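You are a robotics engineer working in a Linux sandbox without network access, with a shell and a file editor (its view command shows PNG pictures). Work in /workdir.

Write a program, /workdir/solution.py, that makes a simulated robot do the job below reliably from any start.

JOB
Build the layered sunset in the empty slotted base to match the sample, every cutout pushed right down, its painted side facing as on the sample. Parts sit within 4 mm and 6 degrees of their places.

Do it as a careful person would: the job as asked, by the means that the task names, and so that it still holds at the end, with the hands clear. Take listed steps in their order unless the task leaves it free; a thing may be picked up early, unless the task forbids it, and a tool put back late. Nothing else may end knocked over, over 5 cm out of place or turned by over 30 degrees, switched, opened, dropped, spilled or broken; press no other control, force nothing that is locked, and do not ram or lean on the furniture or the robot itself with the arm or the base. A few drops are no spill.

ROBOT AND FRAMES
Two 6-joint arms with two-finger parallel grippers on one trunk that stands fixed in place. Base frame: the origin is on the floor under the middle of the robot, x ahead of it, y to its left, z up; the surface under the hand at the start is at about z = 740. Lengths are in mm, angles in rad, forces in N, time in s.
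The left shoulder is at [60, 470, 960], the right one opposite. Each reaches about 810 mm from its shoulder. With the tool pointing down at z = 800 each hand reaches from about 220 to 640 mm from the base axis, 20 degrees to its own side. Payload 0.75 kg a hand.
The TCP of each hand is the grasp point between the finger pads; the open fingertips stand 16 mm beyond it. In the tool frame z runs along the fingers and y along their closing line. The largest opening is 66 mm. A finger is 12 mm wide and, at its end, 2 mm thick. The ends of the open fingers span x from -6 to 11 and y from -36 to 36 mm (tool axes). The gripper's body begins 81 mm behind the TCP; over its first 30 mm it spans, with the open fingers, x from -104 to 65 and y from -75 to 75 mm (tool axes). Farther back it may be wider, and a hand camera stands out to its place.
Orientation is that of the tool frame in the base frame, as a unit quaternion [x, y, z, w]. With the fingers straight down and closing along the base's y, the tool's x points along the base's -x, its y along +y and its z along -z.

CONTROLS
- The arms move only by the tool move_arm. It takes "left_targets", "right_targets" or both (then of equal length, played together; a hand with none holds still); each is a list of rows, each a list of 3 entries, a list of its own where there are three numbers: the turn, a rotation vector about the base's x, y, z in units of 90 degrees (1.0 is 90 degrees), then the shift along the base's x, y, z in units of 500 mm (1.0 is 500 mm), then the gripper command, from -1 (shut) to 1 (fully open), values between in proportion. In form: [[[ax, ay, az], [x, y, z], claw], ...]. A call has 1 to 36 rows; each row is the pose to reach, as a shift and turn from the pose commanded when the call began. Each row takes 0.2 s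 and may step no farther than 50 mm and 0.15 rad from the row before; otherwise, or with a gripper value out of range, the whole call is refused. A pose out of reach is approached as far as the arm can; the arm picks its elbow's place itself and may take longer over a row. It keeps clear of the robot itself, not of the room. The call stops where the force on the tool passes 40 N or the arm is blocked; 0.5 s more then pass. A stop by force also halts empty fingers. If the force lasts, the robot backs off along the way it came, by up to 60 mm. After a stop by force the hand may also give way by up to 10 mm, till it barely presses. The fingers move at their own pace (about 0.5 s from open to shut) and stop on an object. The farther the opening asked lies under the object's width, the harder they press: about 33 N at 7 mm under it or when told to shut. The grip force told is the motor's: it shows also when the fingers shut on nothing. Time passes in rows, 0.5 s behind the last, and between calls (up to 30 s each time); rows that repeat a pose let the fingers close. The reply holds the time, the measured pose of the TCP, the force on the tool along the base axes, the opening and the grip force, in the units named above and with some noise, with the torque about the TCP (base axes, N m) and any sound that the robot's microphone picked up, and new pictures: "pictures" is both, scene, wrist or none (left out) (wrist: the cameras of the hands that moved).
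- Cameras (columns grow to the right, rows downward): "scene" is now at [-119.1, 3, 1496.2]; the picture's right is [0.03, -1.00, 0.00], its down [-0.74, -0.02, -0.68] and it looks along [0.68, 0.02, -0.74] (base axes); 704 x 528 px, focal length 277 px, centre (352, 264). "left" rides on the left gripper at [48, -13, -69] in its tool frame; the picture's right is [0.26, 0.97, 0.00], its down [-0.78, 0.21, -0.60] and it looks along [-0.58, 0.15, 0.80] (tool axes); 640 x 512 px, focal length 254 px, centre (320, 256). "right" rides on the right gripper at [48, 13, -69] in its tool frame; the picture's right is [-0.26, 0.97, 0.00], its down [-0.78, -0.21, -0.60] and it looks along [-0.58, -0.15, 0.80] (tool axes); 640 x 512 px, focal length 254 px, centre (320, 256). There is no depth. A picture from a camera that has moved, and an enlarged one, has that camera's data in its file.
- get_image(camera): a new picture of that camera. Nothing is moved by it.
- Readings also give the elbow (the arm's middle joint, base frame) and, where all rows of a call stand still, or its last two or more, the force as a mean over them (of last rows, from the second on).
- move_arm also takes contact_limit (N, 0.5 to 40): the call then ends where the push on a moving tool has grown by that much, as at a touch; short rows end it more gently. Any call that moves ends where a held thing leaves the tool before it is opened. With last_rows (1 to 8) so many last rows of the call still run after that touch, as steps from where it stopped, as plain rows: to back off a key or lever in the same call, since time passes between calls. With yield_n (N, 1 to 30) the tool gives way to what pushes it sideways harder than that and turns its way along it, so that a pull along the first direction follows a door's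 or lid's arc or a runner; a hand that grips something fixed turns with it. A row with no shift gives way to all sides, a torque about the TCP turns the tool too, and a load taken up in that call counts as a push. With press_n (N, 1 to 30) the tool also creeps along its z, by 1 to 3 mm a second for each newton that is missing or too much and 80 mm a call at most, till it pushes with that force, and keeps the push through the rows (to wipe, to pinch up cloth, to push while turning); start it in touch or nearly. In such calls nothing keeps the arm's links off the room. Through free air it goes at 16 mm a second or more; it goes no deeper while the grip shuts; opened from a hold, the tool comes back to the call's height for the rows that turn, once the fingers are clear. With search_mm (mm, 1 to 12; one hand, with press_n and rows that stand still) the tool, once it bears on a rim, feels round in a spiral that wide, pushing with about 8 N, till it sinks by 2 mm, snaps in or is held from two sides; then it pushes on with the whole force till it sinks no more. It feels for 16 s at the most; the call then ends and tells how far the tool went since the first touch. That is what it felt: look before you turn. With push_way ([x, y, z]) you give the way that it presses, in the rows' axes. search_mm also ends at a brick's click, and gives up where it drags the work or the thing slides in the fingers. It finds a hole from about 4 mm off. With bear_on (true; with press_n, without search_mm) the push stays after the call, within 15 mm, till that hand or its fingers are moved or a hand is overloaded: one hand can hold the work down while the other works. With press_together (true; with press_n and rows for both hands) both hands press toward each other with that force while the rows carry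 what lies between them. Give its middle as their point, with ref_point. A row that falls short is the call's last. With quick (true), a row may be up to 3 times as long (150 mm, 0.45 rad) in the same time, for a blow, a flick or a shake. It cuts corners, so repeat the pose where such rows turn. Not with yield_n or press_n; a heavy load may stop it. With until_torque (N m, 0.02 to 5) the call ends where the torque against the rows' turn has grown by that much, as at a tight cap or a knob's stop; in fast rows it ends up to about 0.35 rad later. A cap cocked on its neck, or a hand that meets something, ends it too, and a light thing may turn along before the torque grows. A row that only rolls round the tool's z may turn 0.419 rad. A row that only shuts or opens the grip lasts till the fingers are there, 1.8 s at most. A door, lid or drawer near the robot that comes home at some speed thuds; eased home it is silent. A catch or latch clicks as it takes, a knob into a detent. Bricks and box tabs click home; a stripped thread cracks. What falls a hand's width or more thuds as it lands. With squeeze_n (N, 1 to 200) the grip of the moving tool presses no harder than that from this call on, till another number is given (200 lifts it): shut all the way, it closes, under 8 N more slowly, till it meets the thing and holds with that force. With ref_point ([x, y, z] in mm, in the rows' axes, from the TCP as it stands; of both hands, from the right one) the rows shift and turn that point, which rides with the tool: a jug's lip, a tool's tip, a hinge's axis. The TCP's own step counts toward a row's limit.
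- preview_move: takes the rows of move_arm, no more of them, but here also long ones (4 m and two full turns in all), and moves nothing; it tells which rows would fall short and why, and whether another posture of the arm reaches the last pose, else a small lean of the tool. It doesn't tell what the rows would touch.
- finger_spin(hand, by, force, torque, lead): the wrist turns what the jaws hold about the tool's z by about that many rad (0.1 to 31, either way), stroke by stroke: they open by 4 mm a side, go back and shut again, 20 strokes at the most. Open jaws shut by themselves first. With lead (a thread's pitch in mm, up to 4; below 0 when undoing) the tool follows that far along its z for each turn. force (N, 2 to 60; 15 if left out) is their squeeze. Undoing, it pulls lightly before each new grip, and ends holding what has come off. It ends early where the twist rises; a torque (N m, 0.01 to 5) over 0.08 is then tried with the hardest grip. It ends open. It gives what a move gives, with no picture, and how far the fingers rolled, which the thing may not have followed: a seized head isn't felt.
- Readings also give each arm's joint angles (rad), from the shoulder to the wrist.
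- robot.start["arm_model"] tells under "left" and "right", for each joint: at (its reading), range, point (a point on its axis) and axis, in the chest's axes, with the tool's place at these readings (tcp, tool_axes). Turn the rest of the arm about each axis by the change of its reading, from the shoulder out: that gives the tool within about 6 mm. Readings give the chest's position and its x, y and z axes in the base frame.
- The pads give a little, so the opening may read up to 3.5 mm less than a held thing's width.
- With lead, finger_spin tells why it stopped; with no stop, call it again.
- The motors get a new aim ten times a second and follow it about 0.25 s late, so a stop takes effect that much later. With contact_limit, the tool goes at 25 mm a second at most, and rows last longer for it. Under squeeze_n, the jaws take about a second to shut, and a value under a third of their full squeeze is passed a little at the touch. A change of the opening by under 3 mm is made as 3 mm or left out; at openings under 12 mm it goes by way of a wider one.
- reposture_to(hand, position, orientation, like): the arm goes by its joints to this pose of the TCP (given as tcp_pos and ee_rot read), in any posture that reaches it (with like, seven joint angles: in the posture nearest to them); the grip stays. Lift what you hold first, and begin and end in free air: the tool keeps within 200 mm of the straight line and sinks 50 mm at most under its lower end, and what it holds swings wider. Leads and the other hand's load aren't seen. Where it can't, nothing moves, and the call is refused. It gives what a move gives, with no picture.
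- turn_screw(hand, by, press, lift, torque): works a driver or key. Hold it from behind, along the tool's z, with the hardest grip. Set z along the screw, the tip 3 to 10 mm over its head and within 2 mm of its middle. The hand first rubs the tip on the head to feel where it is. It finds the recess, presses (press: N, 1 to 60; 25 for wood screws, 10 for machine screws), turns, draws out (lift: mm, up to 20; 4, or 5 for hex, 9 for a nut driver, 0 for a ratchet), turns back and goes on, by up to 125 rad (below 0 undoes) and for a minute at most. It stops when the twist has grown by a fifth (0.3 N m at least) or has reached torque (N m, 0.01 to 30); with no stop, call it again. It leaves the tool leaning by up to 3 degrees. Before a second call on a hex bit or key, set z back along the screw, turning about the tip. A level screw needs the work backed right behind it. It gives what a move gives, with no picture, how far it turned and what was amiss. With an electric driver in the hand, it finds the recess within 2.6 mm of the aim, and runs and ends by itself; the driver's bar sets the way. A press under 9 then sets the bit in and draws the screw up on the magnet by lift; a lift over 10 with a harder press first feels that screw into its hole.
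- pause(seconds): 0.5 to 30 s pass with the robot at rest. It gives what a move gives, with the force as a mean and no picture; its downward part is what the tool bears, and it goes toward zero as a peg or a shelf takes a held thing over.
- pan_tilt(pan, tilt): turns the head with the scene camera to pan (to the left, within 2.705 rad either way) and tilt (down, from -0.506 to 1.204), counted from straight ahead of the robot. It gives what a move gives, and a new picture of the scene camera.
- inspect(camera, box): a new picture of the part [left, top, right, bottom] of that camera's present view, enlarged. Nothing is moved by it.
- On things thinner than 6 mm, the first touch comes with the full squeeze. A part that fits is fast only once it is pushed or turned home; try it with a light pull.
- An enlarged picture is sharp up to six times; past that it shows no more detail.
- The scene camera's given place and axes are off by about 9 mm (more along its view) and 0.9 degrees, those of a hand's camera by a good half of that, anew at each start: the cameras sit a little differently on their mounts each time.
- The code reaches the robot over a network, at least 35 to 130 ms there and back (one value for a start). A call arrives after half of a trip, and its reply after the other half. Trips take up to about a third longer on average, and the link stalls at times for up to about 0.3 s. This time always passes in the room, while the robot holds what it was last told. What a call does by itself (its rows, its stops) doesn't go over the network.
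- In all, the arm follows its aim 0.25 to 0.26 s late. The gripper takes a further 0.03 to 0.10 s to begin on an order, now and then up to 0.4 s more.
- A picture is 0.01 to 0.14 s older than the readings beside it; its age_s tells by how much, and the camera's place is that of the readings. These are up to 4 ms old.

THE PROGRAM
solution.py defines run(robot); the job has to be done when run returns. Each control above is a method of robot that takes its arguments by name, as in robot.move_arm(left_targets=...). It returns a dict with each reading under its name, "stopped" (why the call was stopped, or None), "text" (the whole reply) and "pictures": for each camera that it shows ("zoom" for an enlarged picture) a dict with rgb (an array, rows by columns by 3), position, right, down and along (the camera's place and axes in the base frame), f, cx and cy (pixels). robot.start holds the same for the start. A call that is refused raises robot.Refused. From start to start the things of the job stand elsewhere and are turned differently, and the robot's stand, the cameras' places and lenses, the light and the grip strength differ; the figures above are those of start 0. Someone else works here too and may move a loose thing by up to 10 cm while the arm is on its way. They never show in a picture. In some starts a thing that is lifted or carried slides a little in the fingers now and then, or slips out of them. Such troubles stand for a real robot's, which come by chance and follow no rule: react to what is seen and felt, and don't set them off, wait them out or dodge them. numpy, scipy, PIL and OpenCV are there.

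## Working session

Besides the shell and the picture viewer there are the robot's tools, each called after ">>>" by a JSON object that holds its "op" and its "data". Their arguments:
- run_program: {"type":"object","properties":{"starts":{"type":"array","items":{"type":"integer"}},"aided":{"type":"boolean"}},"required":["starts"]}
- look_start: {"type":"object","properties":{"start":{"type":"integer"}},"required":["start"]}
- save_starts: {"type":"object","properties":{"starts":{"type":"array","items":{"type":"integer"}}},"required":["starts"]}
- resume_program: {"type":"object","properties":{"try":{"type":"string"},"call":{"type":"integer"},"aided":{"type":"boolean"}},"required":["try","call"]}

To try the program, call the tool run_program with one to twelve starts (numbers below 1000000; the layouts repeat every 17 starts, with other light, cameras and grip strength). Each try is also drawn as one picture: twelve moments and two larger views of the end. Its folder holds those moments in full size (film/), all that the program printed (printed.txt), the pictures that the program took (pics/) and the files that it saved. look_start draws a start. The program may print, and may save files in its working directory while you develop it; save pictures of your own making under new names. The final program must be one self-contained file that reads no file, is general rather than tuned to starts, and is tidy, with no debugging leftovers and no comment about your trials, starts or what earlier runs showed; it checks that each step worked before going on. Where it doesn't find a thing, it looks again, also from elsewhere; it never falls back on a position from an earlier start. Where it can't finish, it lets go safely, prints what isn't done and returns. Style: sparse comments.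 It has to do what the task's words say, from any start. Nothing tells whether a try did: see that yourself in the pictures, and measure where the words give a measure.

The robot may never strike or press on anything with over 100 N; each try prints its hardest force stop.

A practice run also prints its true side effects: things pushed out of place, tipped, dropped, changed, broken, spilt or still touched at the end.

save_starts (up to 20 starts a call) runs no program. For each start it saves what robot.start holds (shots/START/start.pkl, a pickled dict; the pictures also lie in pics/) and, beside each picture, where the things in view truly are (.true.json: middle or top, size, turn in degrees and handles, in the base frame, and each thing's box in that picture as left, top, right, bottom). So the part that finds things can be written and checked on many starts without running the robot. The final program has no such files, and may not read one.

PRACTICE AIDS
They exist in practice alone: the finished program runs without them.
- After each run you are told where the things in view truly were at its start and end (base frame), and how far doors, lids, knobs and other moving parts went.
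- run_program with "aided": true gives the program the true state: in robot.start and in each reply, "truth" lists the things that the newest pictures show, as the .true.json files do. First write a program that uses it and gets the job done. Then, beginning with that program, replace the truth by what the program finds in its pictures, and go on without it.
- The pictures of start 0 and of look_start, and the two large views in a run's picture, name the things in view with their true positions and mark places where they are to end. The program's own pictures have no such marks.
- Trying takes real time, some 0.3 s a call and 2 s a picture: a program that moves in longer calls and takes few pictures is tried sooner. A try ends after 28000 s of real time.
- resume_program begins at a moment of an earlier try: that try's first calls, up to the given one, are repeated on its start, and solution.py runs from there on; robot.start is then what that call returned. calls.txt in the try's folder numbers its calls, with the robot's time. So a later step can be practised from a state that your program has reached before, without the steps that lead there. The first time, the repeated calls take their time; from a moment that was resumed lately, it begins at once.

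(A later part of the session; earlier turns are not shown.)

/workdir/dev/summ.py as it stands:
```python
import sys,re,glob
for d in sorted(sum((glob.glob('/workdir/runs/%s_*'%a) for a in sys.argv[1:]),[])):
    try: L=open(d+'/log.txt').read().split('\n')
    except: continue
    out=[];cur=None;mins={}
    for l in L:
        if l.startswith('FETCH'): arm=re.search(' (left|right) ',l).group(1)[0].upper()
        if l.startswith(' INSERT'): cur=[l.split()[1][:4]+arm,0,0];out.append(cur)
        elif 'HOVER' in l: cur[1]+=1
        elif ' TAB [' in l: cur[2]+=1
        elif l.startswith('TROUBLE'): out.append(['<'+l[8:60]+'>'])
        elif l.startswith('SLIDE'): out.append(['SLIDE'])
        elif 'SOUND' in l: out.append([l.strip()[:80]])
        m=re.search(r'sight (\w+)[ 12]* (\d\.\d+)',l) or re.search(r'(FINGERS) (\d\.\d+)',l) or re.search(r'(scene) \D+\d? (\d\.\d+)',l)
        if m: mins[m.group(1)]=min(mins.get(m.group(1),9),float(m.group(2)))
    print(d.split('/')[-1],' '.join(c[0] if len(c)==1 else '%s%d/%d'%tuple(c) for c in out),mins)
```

>>> {"op": "run_program", "data": {"starts": [5,10,12,2,3,6], "aided": true}}

```text
start 5: the program ran to its end; ended at 568 s after 227 calls; force stops 0; side effects: none; picture: runs/029_start5/film.png
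truly, at the start (base frame, mm): slotted base middle [516.0, 55.0, 752.0], turned -174.0 degrees; sky panel middle [490.0, 334.0, 828.0], turned -108.0 degrees; lighthouse cutout middle [467.0, 441.0, 793.0], turned -108.0 degrees; cloud cutout middle [441.0, 361.0, 804.0], turned -108.0 degrees; tall pine cutout middle [411.0, 270.0, 791.0], turned -108.0 degrees; hill cutout middle [402.0, 420.0, 773.0], turned -108.0 degrees; short pine cutout middle [361.0, 292.0, 779.0], turned -108.0 degrees; mountain cutout middle [437.0, -255.0, 788.0], turned -56.0 degrees; sun cutout middle [341.0, -211.0, 804.0], turned -56.0 degrees; sailboat cutout middle [391.0, -286.0, 788.0], turned -56.0 degrees; cloud cutout middle [442.0, -360.0, 804.0], turned -56.0 degrees; wave cutout middle [346.0, -317.0, 763.0], turned -56.0 degrees; drying block middle [438.0, 351.0, 750.0], turned -108.0 degrees; drying block middle [391.0, -286.0, 750.0], turned -56.0 degrees
truly, at the end (base frame, mm): slotted base middle [328.0, -5.0, 752.0], turned -171.0 degrees; sky panel middle [337.0, -61.0, 832.0], turned -171.0 degrees; lighthouse cutout middle [233.0, 7.0, 797.0], turned -171.0 degrees; cloud cutout middle [265.0, -44.0, 808.0], turned -171.0 degrees; tall pine cutout middle [415.0, 66.0, 795.0], turned -171.0 degrees; hill cutout middle [388.0, 33.0, 777.0], turned -171.0 degrees; short pine cutout middle [365.0, 57.0, 783.0], turned -171.0 degrees; mountain cutout middle [328.0, -6.0, 792.0], turned -171.0 degrees; sun cutout middle [332.0, -33.0, 808.0], turned -171.0 degrees; sailboat cutout middle [298.0, 18.0, 792.0], turned -171.0 degrees; cloud cutout middle [399.0, -22.0, 808.0], turned -171.0 degrees; wave cutout middle [268.0, 41.0, 767.0], turned -171.0 degrees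; drying block middle [435.0, 351.0, 750.0], turned -108.0 degrees; drying block middle [389.0, -287.0, 750.0], turned -56.0 degrees
calls 227 cpu 52 placed 11 []

start 10: the program ran to its end; ended at 588 s after 261 calls; force stops 0; side effects: none; picture: runs/029_start10/film.png
truly, at the start (base frame, mm): slotted base middle [427.0, -1.0, 752.0], turned -37.0 degrees; sky panel middle [341.0, 320.0, 828.0], turned -95.0 degrees; lighthouse cutout middle [294.0, 419.0, 793.0], turned -95.0 degrees; cloud cutout middle [287.0, 335.0, 804.0], turned -95.0 degrees; tall pine cutout middle [279.0, 240.0, 791.0], turned -95.0 degrees; hill cutout middle [236.0, 384.0, 773.0], turned -95.0 degrees; short pine cutout middle [225.0, 250.0, 779.0], turned -95.0 degrees; mountain cutout middle [437.0, -347.0, 788.0], turned -110.0 degrees; sun cutout middle [416.0, -244.0, 804.0], turned -110.0 degrees; sailboat cutout middle [385.0, -328.0, 788.0], turned -110.0 degrees; cloud cutout middle [355.0, -413.0, 804.0], turned -110.0 degrees; wave cutout middle [334.0, -310.0, 763.0], turned -110.0 degrees; drying block middle [286.0, 325.0, 750.0], turned -95.0 degrees; drying block middle [385.0, -328.0, 750.0], turned -110.0 degrees
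truly, at the end (base frame, mm): slotted base middle [308.0, -45.0, 752.0], turned -68.0 degrees; sky panel middle [360.0, -24.0, 832.0], turned -68.0 degrees; lighthouse cutout middle [316.0, -140.0, 797.0], turned -68.0 degrees; cloud cutout middle [309.0, 29.0, 808.0], turned -68.0 degrees; tall pine cutout middle [220.0, 26.0, 795.0], turned -68.0 degrees; hill cutout middle [258.0, 6.0, 777.0], turned -68.0 degrees; short pine cutout middle [239.0, -22.0, 783.0], turned -68.0 degrees; mountain cutout middle [308.0, -45.0, 792.0], turned -68.0 degrees; sun cutout middle [334.0, -35.0, 808.0], turned -68.0 degrees; sailboat cutout middle [292.0, -80.0, 792.0], turned -68.0 degrees; cloud cutout middle [359.0, -98.0, 808.0], turned -68.0 degrees; wave cutout middle [276.0, -114.0, 767.0], turned -68.0 degrees; drying block middle [283.0, 325.0, 750.0], turned -94.0 degrees; drying block middle [384.0, -330.0, 750.0], turned -110.0 degrees
calls 261 cpu 55 placed 11 []

start 12: the program ran to its end; ended at 474 s after 189 calls; force stops 0; side effects: none; picture: runs/029_start12/film.png
truly, at the start (base frame, mm): slotted base middle [345.0, 44.0, 752.0], turned -170.0 degrees; sky panel middle [363.0, 348.0, 828.0], turned -73.0 degrees; lighthouse cutout middle [282.0, 423.0, 793.0], turned -73.0 degrees; cloud cutout middle [307.0, 341.0, 804.0], turned -73.0 degrees; tall pine cutout middle [335.0, 250.0, 791.0], turned -73.0 degrees; hill cutout middle [242.0, 368.0, 773.0], turned -73.0 degrees; short pine cutout middle [281.0, 239.0, 779.0], turned -73.0 degrees; mountain cutout middle [476.0, -299.0, 788.0], turned -106.0 degrees; sun cutout middle [449.0, -197.0, 804.0], turned -106.0 degrees; sailboat cutout middle [424.0, -283.0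, 788.0], turned -106.0 degrees; cloud cutout middle [399.0, -370.0, 804.0], turned -106.0 degrees; wave cutout middle [371.0, -268.0, 763.0], turned -106.0 degrees; drying block middle [310.0, 332.0, 750.0], turned -73.0 degrees; drying block middle [424.0, -283.0, 750.0], turned -106.0 degrees; glued sunset sample middle [631.0, 139.0, 862.0], turned -102.0 degrees
truly, at the end (base frame, mm): slotted base middle [344.0, 43.0, 752.0], turned -169.0 degrees; sky panel middle [354.0, -12.0, 832.0], turned -169.0 degrees; lighthouse cutout middle [248.0, 54.0, 797.0], turned -169.0 degrees; cloud cutout middle [416.0, 28.0, 808.0], turned -169.0 degrees; tall pine cutout middle [430.0, 116.0, 795.0], turned -169.0 degrees; hill cutout middle [404.0, 83.0, 777.0], turned -169.0 degrees; short pine cutout middle [379.0, 107.0, 783.0], turned -169.0 degrees; mountain cutout middle [344.0, 43.0, 792.0], turned -169.0 degrees; sun cutout middle [349.0, 15.0, 808.0], turned -169.0 degrees; sailboat cutout middle [313.0, 66.0, 792.0], turned -170.0 degrees; cloud cutout middle [282.0, 3.0, 808.0], turned -169.0 degrees; wave cutout middle [283.0, 89.0, 767.0], turned -169.0 degrees; drying block middle [310.0, 332.0, 750.0], turned -73.0 degrees; drying block middle [421.0, -283.0, 750.0], turned -106.0 degrees
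calls 189 cpu 42 placed 11 []

start 2: the program ran to its end; ended at 515 s after 212 calls; force stops 0; side effects: none; picture: runs/029_start2/film.png
truly, at the start (base frame, mm): slotted base middle [476.0, 75.0, 752.0], turned -32.0 degrees; sky panel middle [507.0, 371.0, 828.0], turned -114.0 degrees; lighthouse cutout middle [495.0, 480.0, 793.0], turned -114.0 degrees; cloud cutout middle [460.0, 402.0, 804.0], turned -114.0 degrees; tall pine cutout middle [422.0, 315.0, 791.0], turned -114.0 degrees; hill cutout middle [428.0, 466.0, 773.0], turned -114.0 degrees; short pine cutout middle [374.0, 342.0, 779.0], turned -114.0 degrees; mountain cutout middle [588.0, -276.0, 788.0], turned -75.0 degrees; sun cutout middle [512.0, -203.0, 804.0], turned -75.0 degrees; sailboat cutout middle [535.0, -290.0, 788.0], turned -75.0 degrees; cloud cutout middle [557.0, -377.0, 804.0], turned -75.0 degrees; wave cutout middle [481.0, -304.0, 763.0], turned -75.0 degrees; drying block middle [456.0, 393.0, 750.0], turned -114.0 degrees; drying block middle [535.0, -290.0, 750.0], turned -75.0 degrees
truly, at the end (base frame, mm): slotted base middle [314.0, -27.0, 752.0], turned -63.0 degrees; sky panel middle [364.0, -1.0, 832.0], turned -63.0 degrees; lighthouse cutout middle [331.0, -122.0, 797.0], turned -63.0 degrees; cloud cutout middle [308.0, 46.0, 808.0], turned -63.0 degrees; tall pine cutout middle [219.0, 35.0, 795.0], turned -63.0 degrees; hill cutout middle [259.0, 18.0, 777.0], turned -63.0 degrees; short pine cutout middle [243.0, -12.0, 783.0], turned -63.0 degrees; mountain cutout middle [314.0, -28.0, 792.0], turned -63.0 degrees; sun cutout middle [339.0, -15.0, 808.0], turned -63.0 degrees; sailboat cutout middle [301.0,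 -64.0, 792.0], turned -63.0 degrees; cloud cutout middle [370.0, -75.0, 808.0], turned -63.0 degrees; wave cutout middle [288.0, -99.0, 767.0], turned -63.0 degrees; drying block middle [456.0, 393.0, 750.0], turned -114.0 degrees
calls 212 cpu 49 placed 11 []

start 3: the program ran to its end; ended at 617 s after 246 calls; force stops 0; side effects: none; picture: runs/029_start3/film.png
truly, at the start (base frame, mm): slotted base middle [376.0, -63.0, 752.0], turned -167.0 degrees; sky panel middle [432.0, 195.0, 828.0], turned -113.0 degrees; lighthouse cutout middle [418.0, 304.0, 793.0], turned -113.0 degrees; cloud cutout middle [385.0, 226.0, 804.0], turned -113.0 degrees; tall pine cutout middle [348.0, 138.0, 791.0], turned -113.0 degrees; hill cutout middle [352.0, 289.0, 773.0], turned -113.0 degrees; short pine cutout middle [300.0, 164.0, 779.0], turned -113.0 degrees; mountain cutout middle [456.0, -336.0, 788.0], turned -94.0 degrees; sun cutout middle [407.0, -242.0, 804.0], turned -94.0 degrees; sailboat cutout middle [401.0, -332.0, 788.0], turned -94.0 degrees; cloud cutout middle [395.0, -422.0, 804.0], turned -94.0 degrees; wave cutout middle [346.0, -328.0, 763.0], turned -94.0 degrees; drying block middle [381.0, 217.0, 750.0], turned -113.0 degrees; drying block middle [401.0, -332.0, 750.0], turned -94.0 degrees; glued sunset sample middle [706.0, -57.0, 862.0], turned -84.0 degrees
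truly, at the end (base frame, mm): slotted base middle [348.0, -28.0, 752.0], turned 177.0 degrees; sky panel middle [345.0, -84.0, 832.0], turned 177.0 degrees; lighthouse cutout middle [257.0, 4.0, 798.0], turned 177.0 degrees; cloud cutout middle [279.0, -53.0, 808.0], turned 178.0 degrees; tall pine cutout middle [449.0, 23.0, 795.0], turned 177.0 degrees; hill cutout middle [415.0, -4.0, 777.0], turned 177.0 degrees; short pine cutout middle [397.0, 25.0, 783.0], turned 177.0 degrees; mountain cutout middle [348.0, -29.0, 792.0], turned 177.0 degrees; sun cutout middle [347.0, -56.0, 808.0], turned 177.0 degrees; sailboat cutout middle [323.0, 1.0, 792.0], turned 177.0 degrees; cloud cutout middle [414.0, -60.0, 808.0], turned 177.0 degrees; wave cutout middle [299.0, 30.0, 767.0], turned 177.0 degrees; drying block middle [400.0, -333.0, 750.0], turned -94.0 degrees
Looking again: the fingertips slid off the base
Looking again: the fingertips slid off the base
calls 246 cpu 61 placed 11 ['mountain']

start 6: the program ran to its end; ended at 794 s after 293 calls; force stops 2, the hardest at 40 N; side effects: bay peaks is still touched; picture: runs/029_start6/film.png
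truly, at the start (base frame, mm): slotted base middle [455.0, 82.0, 752.0], turned -5.0 degrees; sky panel middle [587.0, 320.0, 828.0], turned -95.0 degrees; lighthouse cutout middle [540.0, 419.0, 793.0], turned -95.0 degrees; cloud cutout middle [533.0, 335.0, 804.0], turned -95.0 degrees; tall pine cutout middle [524.0, 240.0, 791.0], turned -95.0 degrees; hill cutout middle [482.0, 384.0, 773.0], turned -95.0 degrees; short pine cutout middle [470.0, 250.0, 779.0], turned -95.0 degrees; mountain cutout middle [459.0, -192.0, 788.0], turned -94.0 degrees; sun cutout middle [410.0, -98.0, 804.0], turned -94.0 degrees; sailboat cutout middle [404.0, -188.0, 788.0], turned -94.0 degrees; cloud cutout middle [398.0, -278.0, 804.0], turned -94.0 degrees; wave cutout middle [349.0, -185.0, 763.0], turned -94.0 degrees; drying block middle [532.0, 325.0, 750.0], turned -95.0 degrees; drying block middle [404.0, -188.0, 750.0], turned -94.0 degrees
truly, at the end (base frame, mm): slotted base middle [386.0, -101.0, 752.0], turned 19.0 degrees; sky panel middle [586.0, 320.0, 828.0], turned -95.0 degrees; lighthouse cutout middle [482.0, -98.0, 797.0], turned 19.0 degrees; cloud cutout middle [504.0, -14.0, 763.0], turned -58.0 degrees; tall pine cutout middle [524.0, 240.0, 791.0], turned -95.0 degrees; hill cutout middle [333.0, -149.0, 777.0], turned 19.0 degrees; short pine cutout middle [361.0, -169.0, 783.0], turned 19.0 degrees; mountain cutout middle [327.0, -462.0, 1135.0], turned -1.0 degrees; sun cutout middle [399.0, 5.0, 759.0], turned -21.0 degrees; sailboat cutout middle [419.0, -120.0, 792.0], turned 19.0 degrees; cloud cutout middle [480.0, -418.0, 807.0], turned -69.0 degrees; wave cutout middle [453.0, -137.0, 767.0], turned 19.0 degrees; drying block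 middle [432.0, -327.0, 750.0], turned -67.0 degrees
Looking again: the fingertips slid off the base
Looking again: the base is not where it was
Looking again: the base is not where it was
Looking again: a move was stopped: stopped in row 5 (right hand): the force on the tool passed its limit at 40 N (the readings are from after the stop); the commanded pose is now the measured one
Looking again: the block 2 is not where it was
Looking again: the base is not where it was
Looking again: the base is not where it was
Looking again: the base is not where it was
Looking again: the base is not where it was
Looking again: the base is not where it was
Looking again: a move was stopped: stopped in row 11 (right hand): the force on the tool passed its limit at 40 N (the readings are from after the stop); the commanded pose is now the measured one
Looking again: the base is not where it was
Looking again: a cutout or its slot is out of reach
Looking again: a cutout or its slot is out of reach
calls 293 cpu 102 placed 8 []
```

View /workdir/runs/029_start6/film.png

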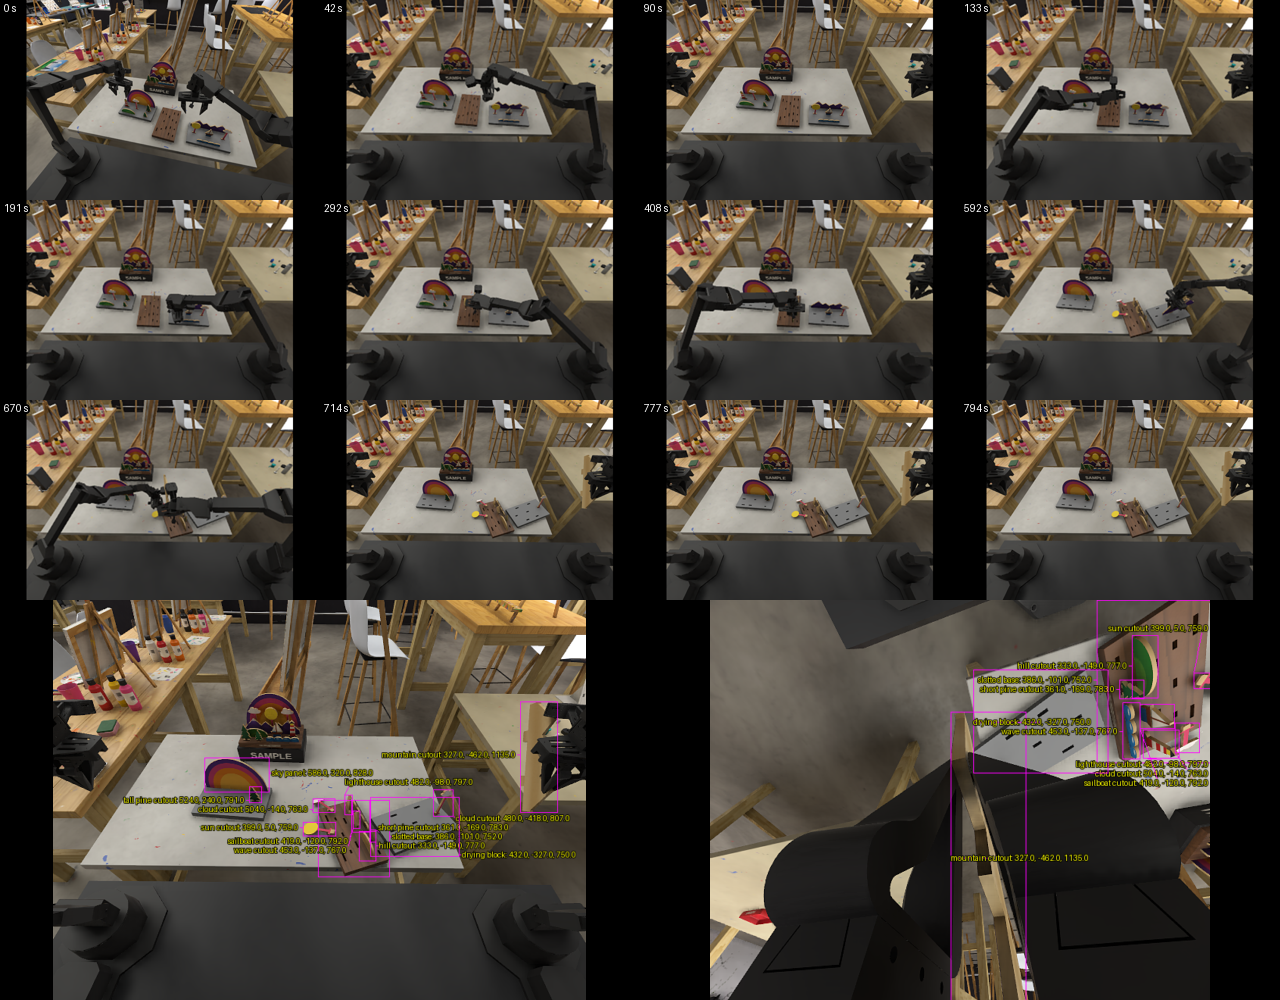

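```bash
cd /workdir; grep -E "SLID|draw lag|TROUB|SURVEY|FETCH|INSERT|SOUND|scene|flip|PROUD" runs/029_start6/log.txt | tr -s ' ' | sed 's/array//g' | awk '/^ scene|^ flip/{printf "%s",$0;next}{print}' | cut -c1-260
```

```text
 scene base 0.97 flip [0.74, 0.47] scene block 1 0.87 flip [0.67, 0.22] scene block 2 0.83 flip [0.65, 0.28] scene sample 0.76SURVEY [('base', ([465.3, 75.1, -4.8])), ('block 1', ([540.7, 318.5, -94.9])), ('block 2', ([ 415.1, -195.2, -93.5])), ('sample', ([85
SLIDE [452.2 77.9 -5.1] -> [396.2 35.9 -5.1]
TROUBLE #24 the fingertips slid off the base
 #24 draw lag [16.5 11.9 2.6] ([84.0, 56.0], [-9.0, 0.3, -5.1], [12.6, -1.5, 4.4]) ([-88.0, -28.0], [-21.1, -16.0, 0.8], [4.7, 7.2, 9.7])
SLID [440.7 68.8 -2.5]
 scene base 1.0 scene block 1 0.87 scene block 2 0.84 scene sample 0.78SURVEY [('base', ([442.2, 69.1, -2. ])), ('block 1', ([529.5, 319.3, -95.4])), ('block 2', ([ 398.9, -193.3, -94.1])), ('sample', ([845.9, 202.1, -91.8]))] 280
FETCH lighthouse left hold [ 0. 0. 52.] z [0.62, 0.0, -0.79] D 497 cpu 14
 INSERT lighthouse D 547
 PROUD 0.3
FETCH sun left hold [ 0. 0. 80.] z [0.62, 0.0, -0.79] D 568 cpu 18
 INSERT sun D 449
 PROUD 0.6
FETCH wave right hold [-48. 0. 8.] z [0.41, 0.0, -0.91] D 510 cpu 21
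 INSERT wave D 570
 PROUD 0.4
FETCH cloud left hold [ 0. 0. 81.] z [0.52, 0.0, -0.86] D 486 cpu 31
 INSERT cloud D 509
 PROUD 0.6
FETCH short pine left hold [ 0. 0. 32.] z [0.41, 0.0, -0.91] D 438 cpu 34
 INSERT short pine D 515
 PROUD -0.2
FETCH hill left hold [-20. 0. 20.] z [0.17, 0.0, -0.98] D 427 cpu 37
 INSERT hill D 497
 PROUD 2.7
FETCH sailboat right hold [ 0. 0. 36.] z [0.52, 0.0, -0.86] D 521 cpu 41
 INSERT sailboat D 594
 PROUD 0.1
FETCH mountain right hold [-66. 0. 44.] z [0.29, 0.08, -0.95] D 560 cpu 45
 INSERT mountain D 587
TROUBLE #216 the base is not where it was
 scene base 0.73 scene block 1 0.9 scene block 2 0.83 scene sample 0.77SURVEY [('base', ([ 385.7, -102.4, 19.4])), ('block 1', ([528.8, 320.7, -95.1])), ('block 2', ([ 420.1, -332.6, -69.4])), ('sample', ([847.1, 204.3, -91.6]))] 280
 INSERT mountain D 386
TROUBLE #228 the base is not where it was
 scene base 0.73 scene block 1 0.9 scene block 2 0.83 scene sample 0.76SURVEY [('base', ([382.3, -97.7, 16.8])), ('block 1', ([528.8, 320.5, -95.1])), ('block 2', ([ 419.7, -332.7, -69.4])), ('sample', ([846.1, 203.8, -92.2]))] 280
 INSERT mountain D 454
TROUBLE #249 a move was stopped: stopped in row 5 (right hand): the force on the tool passed its limit at 40 N (the readings are from after the stop); the commanded pose is now the measured one
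 scene base 0.69 scene block 1 0.9 scene block 2 0.87 scene sample 0.77SURVEY [('base', ([381.8, -97.5, 16.8])), ('block 1', ([528.6, 320.8, -95.2])), ('block 2', ([ 426. , -330.7, -67. ])), ('sample', ([846.3, 203.8, -91.8]))] 280
 INSERT mountain D 449
TROUBLE #252 the block 2 is not where it was
 scene base 0.71 scene block 1 0.91 scene block 2 0.87 scene sample 0.76SURVEY [('base', ([382.3, -97.3, 16.8])), ('block 1', ([529.3, 320.9, -95.2])), ('block 2', ([ 426.2, -330.6, -67. ])), ('sample', ([847.1, 204.5, -92.5]))] 280
 INSERT mountain D 528
 PROUD 0.2
SLIDE [382.1 -97.3 16.9] -> [382.1 56.7 16.9]
TROUBLE #266 the base is not where it was
SLID [381.1 -97.9 16.5]
 scene base 0.68 scene block 1 0.91 scene block 2 0.87 scene sample 0.75SURVEY [('base', ([ 382.4, -104.3, 18.6])), ('block 1', ([529.6, 321.2, -95.2])), ('block 2', ([ 426.6, -330.3, -67. ])), ('sample', ([847.2, 204.1, -91.6]))] 280
SLIDE [ 382.4 -104.3 18.6] -> [382.4 63.7 18.6]
TROUBLE #270 the base is not where it was
SLID [ 382.4 -104.3 18.6]
 scene base 0.69 scene block 1 0.91 scene block 2 0.86 scene sample 0.76SURVEY [('base', ([ 381.8, -104.4, 18.6])), ('block 1', ([529.4, 320.9, -95.2])), ('block 2', ([ 425.8, -330.5, -67. ])), ('sample', ([846.3, 203.8, -92.4]))] 280
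SLIDE [ 381.8 -104.4 18.6] -> [381.8 63.6 18.6]
TROUBLE #273 the base is not where it was
SLID [ 381.8 -104.4 18.6]
 scene base 0.66 scene block 1 0.9 scene block 2 0.86 scene sample 0.77SURVEY [('base', ([ 381.4, -104.9, 18.6])), ('block 1', ([528.8, 320.5, -95.2])), ('block 2', ([ 425.5, -330.9, -67. ])), ('sample', ([846.2, 203.1, -91.8]))] 280
SLIDE [ 381.4 -104.9 18.6] -> [381.4 63.1 18.6]
TROUBLE #276 the base is not where it was
SLID [ 381.4 -104.9 18.6]
 scene base 0.7 scene block 1 0.91 scene block 2 0.27 scene sample 0.76 scene block 2 0.89SURVEY [('base', ([ 381.2, -105.3, 18.6])), ('block 1', ([528.7, 320. , -95.3])), ('block 2', ([ 426.5, -333.6, -67.1])), ('sample', ([846.1, 202.8, -91.9]))] 280
SLIDE [ 381.2 -105.3 18.6] -> [381.2 62.7 18.6]
TROUBLE #280 the base is not where it was
SLID [ 381.2 -105.3 18.6]
 scene base 0.67 scene block 1 0.93 scene block 2 0.88 scene sample 0.78SURVEY [('base', ([ 381.5, -105.1, 18.5])), ('block 1', ([528.8, 320.4, -95.2])), ('block 2', ([ 425.6, -330.9, -67. ])), ('sample', ([846.6, 203.1, -91.7]))] 280
SLIDE [ 381.5 -105.1 18.5] -> [381.5 62.9 18.5]
TROUBLE #286 a move was stopped: stopped in row 11 (right hand): the force on the tool passed its limit at 40 N (the readings are from after the stop); the commanded pose is now the measured one
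SLID [ 381.5 -105.1 18.5]
 scene base 0.67 scene block 1 0.91 scene block 2 0.9 scene sample 0.77SURVEY [('base', ([ 381.5, -105.1, 18.5])), ('block 1', ([528.5, 320.5, -95.2])), ('block 2', ([ 425.7, -330.9, -67. ])), ('sample', ([846.4, 203.4, -91.7]))] 280
SLIDE [ 381.5 -105.1 18.5] -> [381.5 62.9 18.5]
TROUBLE #290 the base is not where it was
SLID [ 381.5 -105.1 18.5]
 scene base 0.67 scene block 1 0.91 scene block 2 0.88 scene sample 0.77SURVEY [('base', ([ 381.5, -105.1, 18.6])), ('block 1', ([528.3, 320.5, -95.2])), ('block 2', ([ 425.9, -330.9, -67. ])), ('sample', ([846.4, 203.5, -91.6]))] 280
TROUBLE #292 a cutout or its slot is out of reach
 scene base 0.68 scene block 1 0.91 scene block 2 0.89 scene sample 0.78SURVEY [('base', ([ 381.3, -105.4, 18.6])), ('block 1', ([527.9, 320.2, -95.1])), ('block 2', ([ 425.8, -331.3, -67. ])), ('sample', ([845.9, 203.4, -91.5]))] 280
TROUBLE #293 a cutout or its slot is out of reach
```

```bash
cd /workdir; awk '/FETCH mountain/{p=1} p{print; if(/TROUBLE/) exit}' runs/029_start6/log.txt | tr -s ' ' | cut -c1-200; sed -n '208,218p' runs/029_start6/calls.txt | cut -c1-200; ls runs/029_start6/o2[01]*
```

```text
FETCH mountain right hold [-66. 0. 44.] z [0.29, 0.08, -0.95] D 560 cpu 45
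 #200 r n27 miss [-0.6 -1.4 -2. ] [-1 6 -3 0 9 -3] [-1 1 -1 1 1 1] 
 #200 sight block 2 0.96 n369 [-0. 0.4 0.2 -0.1 0.1 0.1]
 #201 r n7 miss [0.1 0.8 1.1] [-1 -5 4 4 -6 -2] [ 0 1 1 0 -1 1] 
 #201 sight block 2 0.94 n493 [-0.1 -0.2 -0.4 -0. 0. 0. ]
 #202 r n6 miss [-0.7 0.7 -1.2] [ 0 1 1 3 -3 -3] [ 0 1 1 0 -1 1] 
 #202 sight block 2 0.90 n562 [-0.1 -0.2 -0.1 0. 0. 0. ]
 #204 r n6 miss [-0.5 -0.5 -1.8] [ 1 2 4 -2 -2 2] [ 0 -1 -1 1 1 -1] 
 INSERT mountain D 587
 #205 r n29 miss [-0.5 0.9 3.5] [ 0 -3 -8 5 5 1] [ 1 -1 1 1 -1 -1] 
 #205 sight base 0.87 n527 [-0. -0.6 -0.3 -0.1 0. -0.1]
 #206 r n15 miss [ 1.2 0.6 -2.1] [ -1 11 -14 -1 4 2] [ 0 1 1 -1 -1 1] 
 #206 sight base 0.90 n531 [-0.1 -0.4 -0.7 -0.2 0. -0.1]
 #206 piece mountain 0.53 n101 [-0.2 0. 0. 0.2 0.1 -0.7]
 #206 piece mountain 0.95 n202 [-0.2 0. 0.2 4.9 0.2 -0.4]
 scores 0.28 0.77 [-0.1 3.8 0.1 4.7 0.1 0.3]
 #206 TAB [[0.9, 5.4, 16.7], [0.9, 4.7, 16.3]] [ 5. 0.2 -0.4] w 4.8 F [0.5, 1.4, 1.2]
 #207 r n3 miss [-170.2 -285. -32. ] [ 7 -1155 2252 -67 -1186 178] [ 0 0 1 0 -1 1] 
 HOVER [[-162.5, -283.8, -29.8], [-164.3, -266.2, -37.7]]
 #208 r n3 miss [-170.6 -285.6 -32.6] [ 8 -1135 2213 -69 -1164 175] [ 0 -1 1 0 -1 1] 
 HOVER [[-162.8, -284.2, -29.8], [-164.7, -266.6, -37.7]]
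 #209 r n3 miss [-170.6 -285.7 -32.6] [ 8 -1135 2213 -69 -1165 174] [ 0 -1 1 0 -1 1] 
 HOVER [[-162.8, -284.3, -29.8], [-164.7, -266.7, -37.7]]
 #210 r n3 miss [-170.6 -285.9 -32.6] [ 8 -1136 2214 -69 -1165 174] [ 0 -1 1 0 -1 1] 
 HOVER [[-162.8, -284.5, -29.8], [-164.7, -266.9, -37.7]]
 #211 r n3 miss [-170.6 -286. -32.6] [ 8 -1136 2214 -69 -1165 174] [ 0 -1 1 0 -1 1] 
 HOVER [[-162.8, -284.6, -29.8], [-164.7, -267.0, -37.7]]
 #212 r n3 miss [-170.7 -286.1 -32.6] [ 8 -1136 2214 -69 -1165 174] [ 0 -1 1 0 -1 1] 
 HOVER [[-162.9, -284.7, -29.8], [-164.8, -267.1, -37.7]]
 #216 r n134 miss [-40. -85.7 -9.7] [ -11 -481 966 -9 -446 132] [ 0 1 -1 0 1 -1] 
TROUBLE #216 the base is not where it was
208 490.8 s move_arm
209 491.6 s move_arm
210 492.4 s move_arm
211 493.1 s move_arm
212 493.9 s move_arm
213 494.7 s move_arm
214 502.5 s move_arm
215 510.2 s move_arm
216 517.4 s move_arm
217 525.1 s move_arm
218 526.2 s pan_tilt
runs/029_start6/o200r.jpg
runs/029_start6/o201r.jpg
runs/029_start6/o202r.jpg
runs/029_start6/o205r.jpg
runs/029_start6/o206r.jpg
runs/029_start6/o216r.jpg
runs/029_start6/o219r.jpg
```

```bash
cd /workdir; python3 dev/summ.py 029 | cut -c1-420; for s in 3 5 2 10; do grep -E "SLID|draw lag|TROUB|HOOK" runs/029_start$s/log.txt | tr -s ' ' | cut -c1-170; done; grep -B4 "PROUD [3-9]" runs/029_start3/log.txt | tr -s ' '| cut -c1-150; grep -h "flip" runs/029_*/log.txt | tr -d '\n'
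```

```text
029_start10 SLIDE waveR6/3 shorL9/7 lighL8/13 hillL8/7 sailR3/3 clouR6/3 mounR18/7 sunR2/3 clouL2/3 skyL1/3 tallL6/3 {'scene': 0.81, 'FINGERS': 0.91, 'base': 0.69, 'block': 0.84}
029_start12 clouL1/3 hillL2/3 shorL1/3 mounR9/11 sunR1/3 clouR2/3 waveR5/3 sailR1/3 skyL2/3 tallL3/3 lighL1/5 {'scene': 0.74, 'FINGERS': 0.9, 'base': 0.73, 'block': 0.78}
029_start2 SLIDE waveR2/3 shorL1/3 lighL2/3 hillL6/3 sailR1/3 clouR1/3 mounR4/3 sunR2/3 clouL7/5 skyL1/3 tallL6/3 {'scene': 0.79, 'FINGERS': 0.87, 'base': 0.7, 'block': 0.81}
029_start3 SLIDE <#27 the fingertips slid off the base> SLIDE <#43 the fingertips slid off the base> waveR9/7 tallL3/5 clouL4/3 hillL1/3 shorL1/3 mounR1/5 clouR5/3 sailR6/3 sunR1/3 skyL1/3 lighL3/3 {'scene': 0.82, 'FINGERS': 0.89, 'base': 0.77, 'block': 0.78}
029_start5 SLIDE shorL6/3 hillL6/3 clouR4/3 waveR1/3 lighL4/3 mounR12/5 sailR1/3 sunR1/3 clouL1/3 skyL3/3 tallL6/3 {'scene': 0.76, 'FINGERS': 0.91, 'base': 0.72, 'block': 0.8}
029_start6 SLIDE <#24 the fingertips slid off the base> lighL4/7 sunL2/3 waveR36/21 clouL4/3 shorL2/5 hillL3/5 sailR2/3 mounR6/1 <#216 the base is not where it was> mounR6/1 <#228 the base is not where it was> mounR12/5 <#249 a move was stopped: stopped in row 5 (right han> mounR0/0 <#252 the block 2 is not where it was> mounR1/3 SLIDE <#266 the base is not where it was> SLIDE <#270 the base is not where it was> SLID
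SLIDE [ 373.7 -66.9 -167.4] -> [ 331.7 -24.9 -177.4]
 HOOK [ 0.8 -1.4 -1.6] [-2.9, 1.9, 5.9] [0.0, 0.97, 0.25]
 HOOK [-1. 3.8 0.3] [-1.7, -1.9, 14.0] [-0.0, -1.0, 0.0]
 HOOK [ 3.5 1.5 -3.7] [-1.8, 1.3, 5.0] [-0.0, -1.0, 0.0]
TROUBLE #27 the fingertips slid off the base
 #27 draw lag [10.1 -8.5 -0.6] ([94.0, -56.0], [19.8, -29.7, -10.2], [0.3, 0.7, 0.8]) ([-84.0, 56.0], [10.5, 0.5, -6.2], [10.4, 1.3, 4.4])
SLID [ 362.8 -54.4 -173. ]
SLIDE [ 360.9 -54.3 -173.4] -> [ 332.9 -12.3 -183.4]
 HOOK [-1.1 -0.3 -2.9] [-1.4, 2.8, 6.5] [0.0, 0.97, 0.25]
 HOOK [ 2.4 0.5 -5.9] [-3.2, -2.8, 4.4] [-0.0, -1.0, 0.0]
 #42 draw lag [ 4.3 -2. -1.6] ([94.0, -56.0], [9.3, -2.1, -0.0], [4.2, -12.0, 7.7]) ([-84.0, 56.0], [10.4, 0.3, -6.4], [3.8, -1.7, 7.8])
TROUBLE #43 the fingertips slid off the base
 #43 draw lag [ 12.8 -17.8 1.2] ([94.0, -56.0], [32.7, -43.3, -17.5], [2.1, -3.9, -2.4]) ([-84.0, 56.0], [10.3, 0.9, -6.1], [6.8, -8.7, 10.1])
SLID [ 345.7 -30.1 -182.2]
SLIDE [ 512.2 54.4 -173.8] -> [ 330.2 -1.6 -173.8]
 HOOK [ 2.5 -0.8 -2.3] [-5.6, 5.1, 7.1] [-0.0, -0.97, -0.25]
 HOOK [-1.3 2.4 0.1] [-5.2, -8.1, 9.9] [-0.0, -0.97, 0.25]
 HOOK [-0. 1.7 -1. ] [1.2, 2.8, 1.2] [-0.0, -0.97, 0.25]
 #27 draw lag [ 2.2 -1.4 4.6] ([-96.0, -28.0], [5.5, 1.2, -4.1], [9.7, -4.0, 8.6]) ([76.0, 56.0], [11.5, 0.6, -3.9], [11.2, 9.4, 4.0])
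 #28 draw lag [-0. -3.5 5.4] ([-96.0, -28.0], [5.0, 2.0, -4.8], [5.9, -1.6, 9.3]) ([76.0, 56.0], [11.5, 0.5, -3.5], [11.7, 5.8, 4.1])
 #29 draw lag [ 1.9 -3.4 4.8] ([-96.0, -28.0], [4.9, 1.9, -4.8], [4.4, -1.1, 6.9]) ([76.0, 56.0], [11.5, 0.5, -3.5], [9.3, 2.0, 3.9])
 #30 draw lag [ 1.7 -3.8 4.6] ([-96.0, -28.0], [4.9, 1.9, -4.8], [6.1, -1.1, 7.5]) ([76.0, 56.0], [11.5, 0.5, -3.5], [10.1, 4.0, 4.9])
 #31 draw lag [-0.3 -3.5 4.2] ([-96.0, -28.0], [4.9, 1.9, -4.8], [5.3, -2.5, 5.4]) ([76.0, 56.0], [11.4, 0.6, -3.6], [9.8, 4.9, 3.4])
 #32 draw lag [ 0.6 -2.7 4. ] ([-96.0, -28.0], [4.8, 1.9, -4.8], [4.0, -1.7, 5.9]) ([76.0, 56.0], [11.9, 1.2, -1.5], [8.4, 3.7, 1.2])
SLID [ 330.8 -4.4 -169.8]
SLIDE [477.6 78.8 -31.5] -> [323.6 -19.2 -61.5]
 HOOK [-3. 0.7 -5.4] [0.2, 0.9, 1.8] [0.0, 1.0, 0.0]
 HOOK [-1.1 -0.9 -2.9] [-3.4, -2.3, 5.7] [0.0, 0.97, 0.25]
 #24 draw lag [-4.6 -4.5 -0.3] ([-76.0, 56.0], [-10.8, 0.2, -6.1], [5.3, -2.5, 2.0]) ([94.0, -56.0], [-7.5, -1.4, -2.6], [7.6, 7.7, 7.4])
 #25 draw lag [-9.7 -2.3 0.4] ([-76.0, 56.0], [-10.7, 0.1, -6.2], [2.0, -0.2, 6.8]) ([94.0, -56.0], [-7.4, -1.2, -2.9], [5.6, 5.4, 5.4])
 #26 draw lag [-6.5 -1.1 -0.1] ([-76.0, 56.0], [-10.2, 0.2, -6.3], [-0.4, 3.3, 10.5]) ([94.0, -56.0], [-4.9, -1.3, -2.7], [8.9, 8.3, 6.8])
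 #27 draw lag [-6.2 1. -0.9] ([-76.0, 56.0], [-10.2, 0.3, -6.3], [-1.0, 4.5, 10.7]) ([94.0, -56.0], [0.7, -1.4, -2.4], [7.3, 8.6, 4.5])
 #28 draw lag [-5.3 -0. -0.8] ([-76.0, 56.0], [-10.2, 0.3, -6.3], [2.2, 1.6, 8.3]) ([94.0, -56.0], [0.8, -1.6, -2.1], [7.1, 10.3, 2.9])
 #29 draw lag [-4.9 -0.5 -0.4] ([-76.0, 56.0], [-10.2, 0.2, -6.3], [1.7, 2.3, 8.7]) ([94.0, -56.0], [0.9, -1.3, -2.4], [5.9, 8.0, 2.3])
SLID [318.7 -19.7 -61.9]
SLIDE [422.6 1.4 -36.6] -> [310.6 -40.6 -66.6]
 HOOK [-2.4 0.3 -6.4] [-0.3, 0.3, 4.9] [0.0, 1.0, 0.0]
 HOOK [-0.2 -0.2 -3.6] [0.7, 1.2, 5.9] [0.0, 0.97, 0.25]
 #24 draw lag [-4.6 -4. 1.6] ([-76.0, 56.0], [-10.5, 0.0, -6.4], [7.1, -7.8, 2.4]) ([94.0, -56.0], [-7.4, -1.0, -3.1], [8.3, 7.0, 4.7])
 #25 draw lag [-9.8 0.1 2. ] ([-76.0, 56.0], [-11.0, 0.4, -5.2], [4.4, -10.4, 4.8]) ([94.0, -56.0], [-6.6, -0.9, -3.3], [7.7, 6.5, 4.4])
 #26 draw lag [-5.9 1.9 -0.5] ([-76.0, 56.0], [-8.8, 0.2, -6.2], [-2.8, 6.4, 9.9]) ([94.0, -56.0], [0.7, -1.3, -2.3], [8.4, 7.4, 4.7])
 #27 draw lag [-2. 1.4 -0.5] ([-76.0, 56.0], [-9.6, 0.2, -6.2], [-0.3, 5.9, 11.0]) ([94.0, -56.0], [0.8, -1.6, -2.1], [8.5, 9.3, 3.1])
SLID [308.6 -39.2 -67.1]
 #150 r n1 miss [ 0.1 -0.4 0.1] [ -2 -5 9 2 -10 -1] [0 0 0 0 0 0] 
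 #152 r n4 miss [-0.7 -1.4 0. ] [ 0 -4 7 -1 -1 -1] [ 0 -1 -1 1 1 -1] 
 #152 sight base 0.83 n704 [ 0.5 0. -0. -0.1 0.1 -0. ]
 #152 piece mountain 0.96 n184 [ 0.9 -0.1 2.8 0.2 -0.9 -0.2]
 PROUD 3.9
--
 #156 r n1 miss [-0.2 -0.2 0.1] [ 0 1 -2 2 4 0] [0 0 0 0 0 0] 
 #158 r n4 miss [-0.1 -0.4 -0.8] [-1 3 -3 2 4 -1] [ 0 -1 -1 1 1 -1] 
 #158 sight base 0.85 n710 [-0.1 -0.3 0.1 0. 0.1 0. ]
 #158 piece mountain 0.95 n185 [ 0.9 -0.2 2.7 0.2 -0.8 -0.3]
 PROUD 3.6
--
 #162 r n1 miss [-0.1 -0.1 0.1] [-1 -1 2 3 -2 0] [0 0 0 0 0 0] 
 #164 r n4 miss [-0.1 -0.3 0. ] [ 0 0 -1 0 3 1] [ 0 -1 -1 1 1 -1] 
 #164 sight base 0.82 n696 [ 0.1 -0.1 0.1 -0. 0.1 -0. ]
 #164 piece mountain 0.95 n180 [ 0.9 -0.2 2.7 0.2 -1.1 -0.3]
 PROUD 4.0
  flip [0.82, 0.54]  flip [0.66, 0.19]  flip [0.67, 0.3]  flip [0.74, 0.46]  flip [0.62, 0.22]  flip [0.63, 0.27]  flip [0.79, 0.52]  flip [0.64, 0.22]  flip [0.66, 0.31]  flip [0.76, 0.48]  flip [0.65, 0.2]  flip [0.66, 0.28]  flip [0.73, 0.47]  flip [0.65, 0.21]  flip [0.63, 0.29]  flip [0.74, 0.47]  flip [0.67, 0.22]  flip [0.65, 0.28]
```

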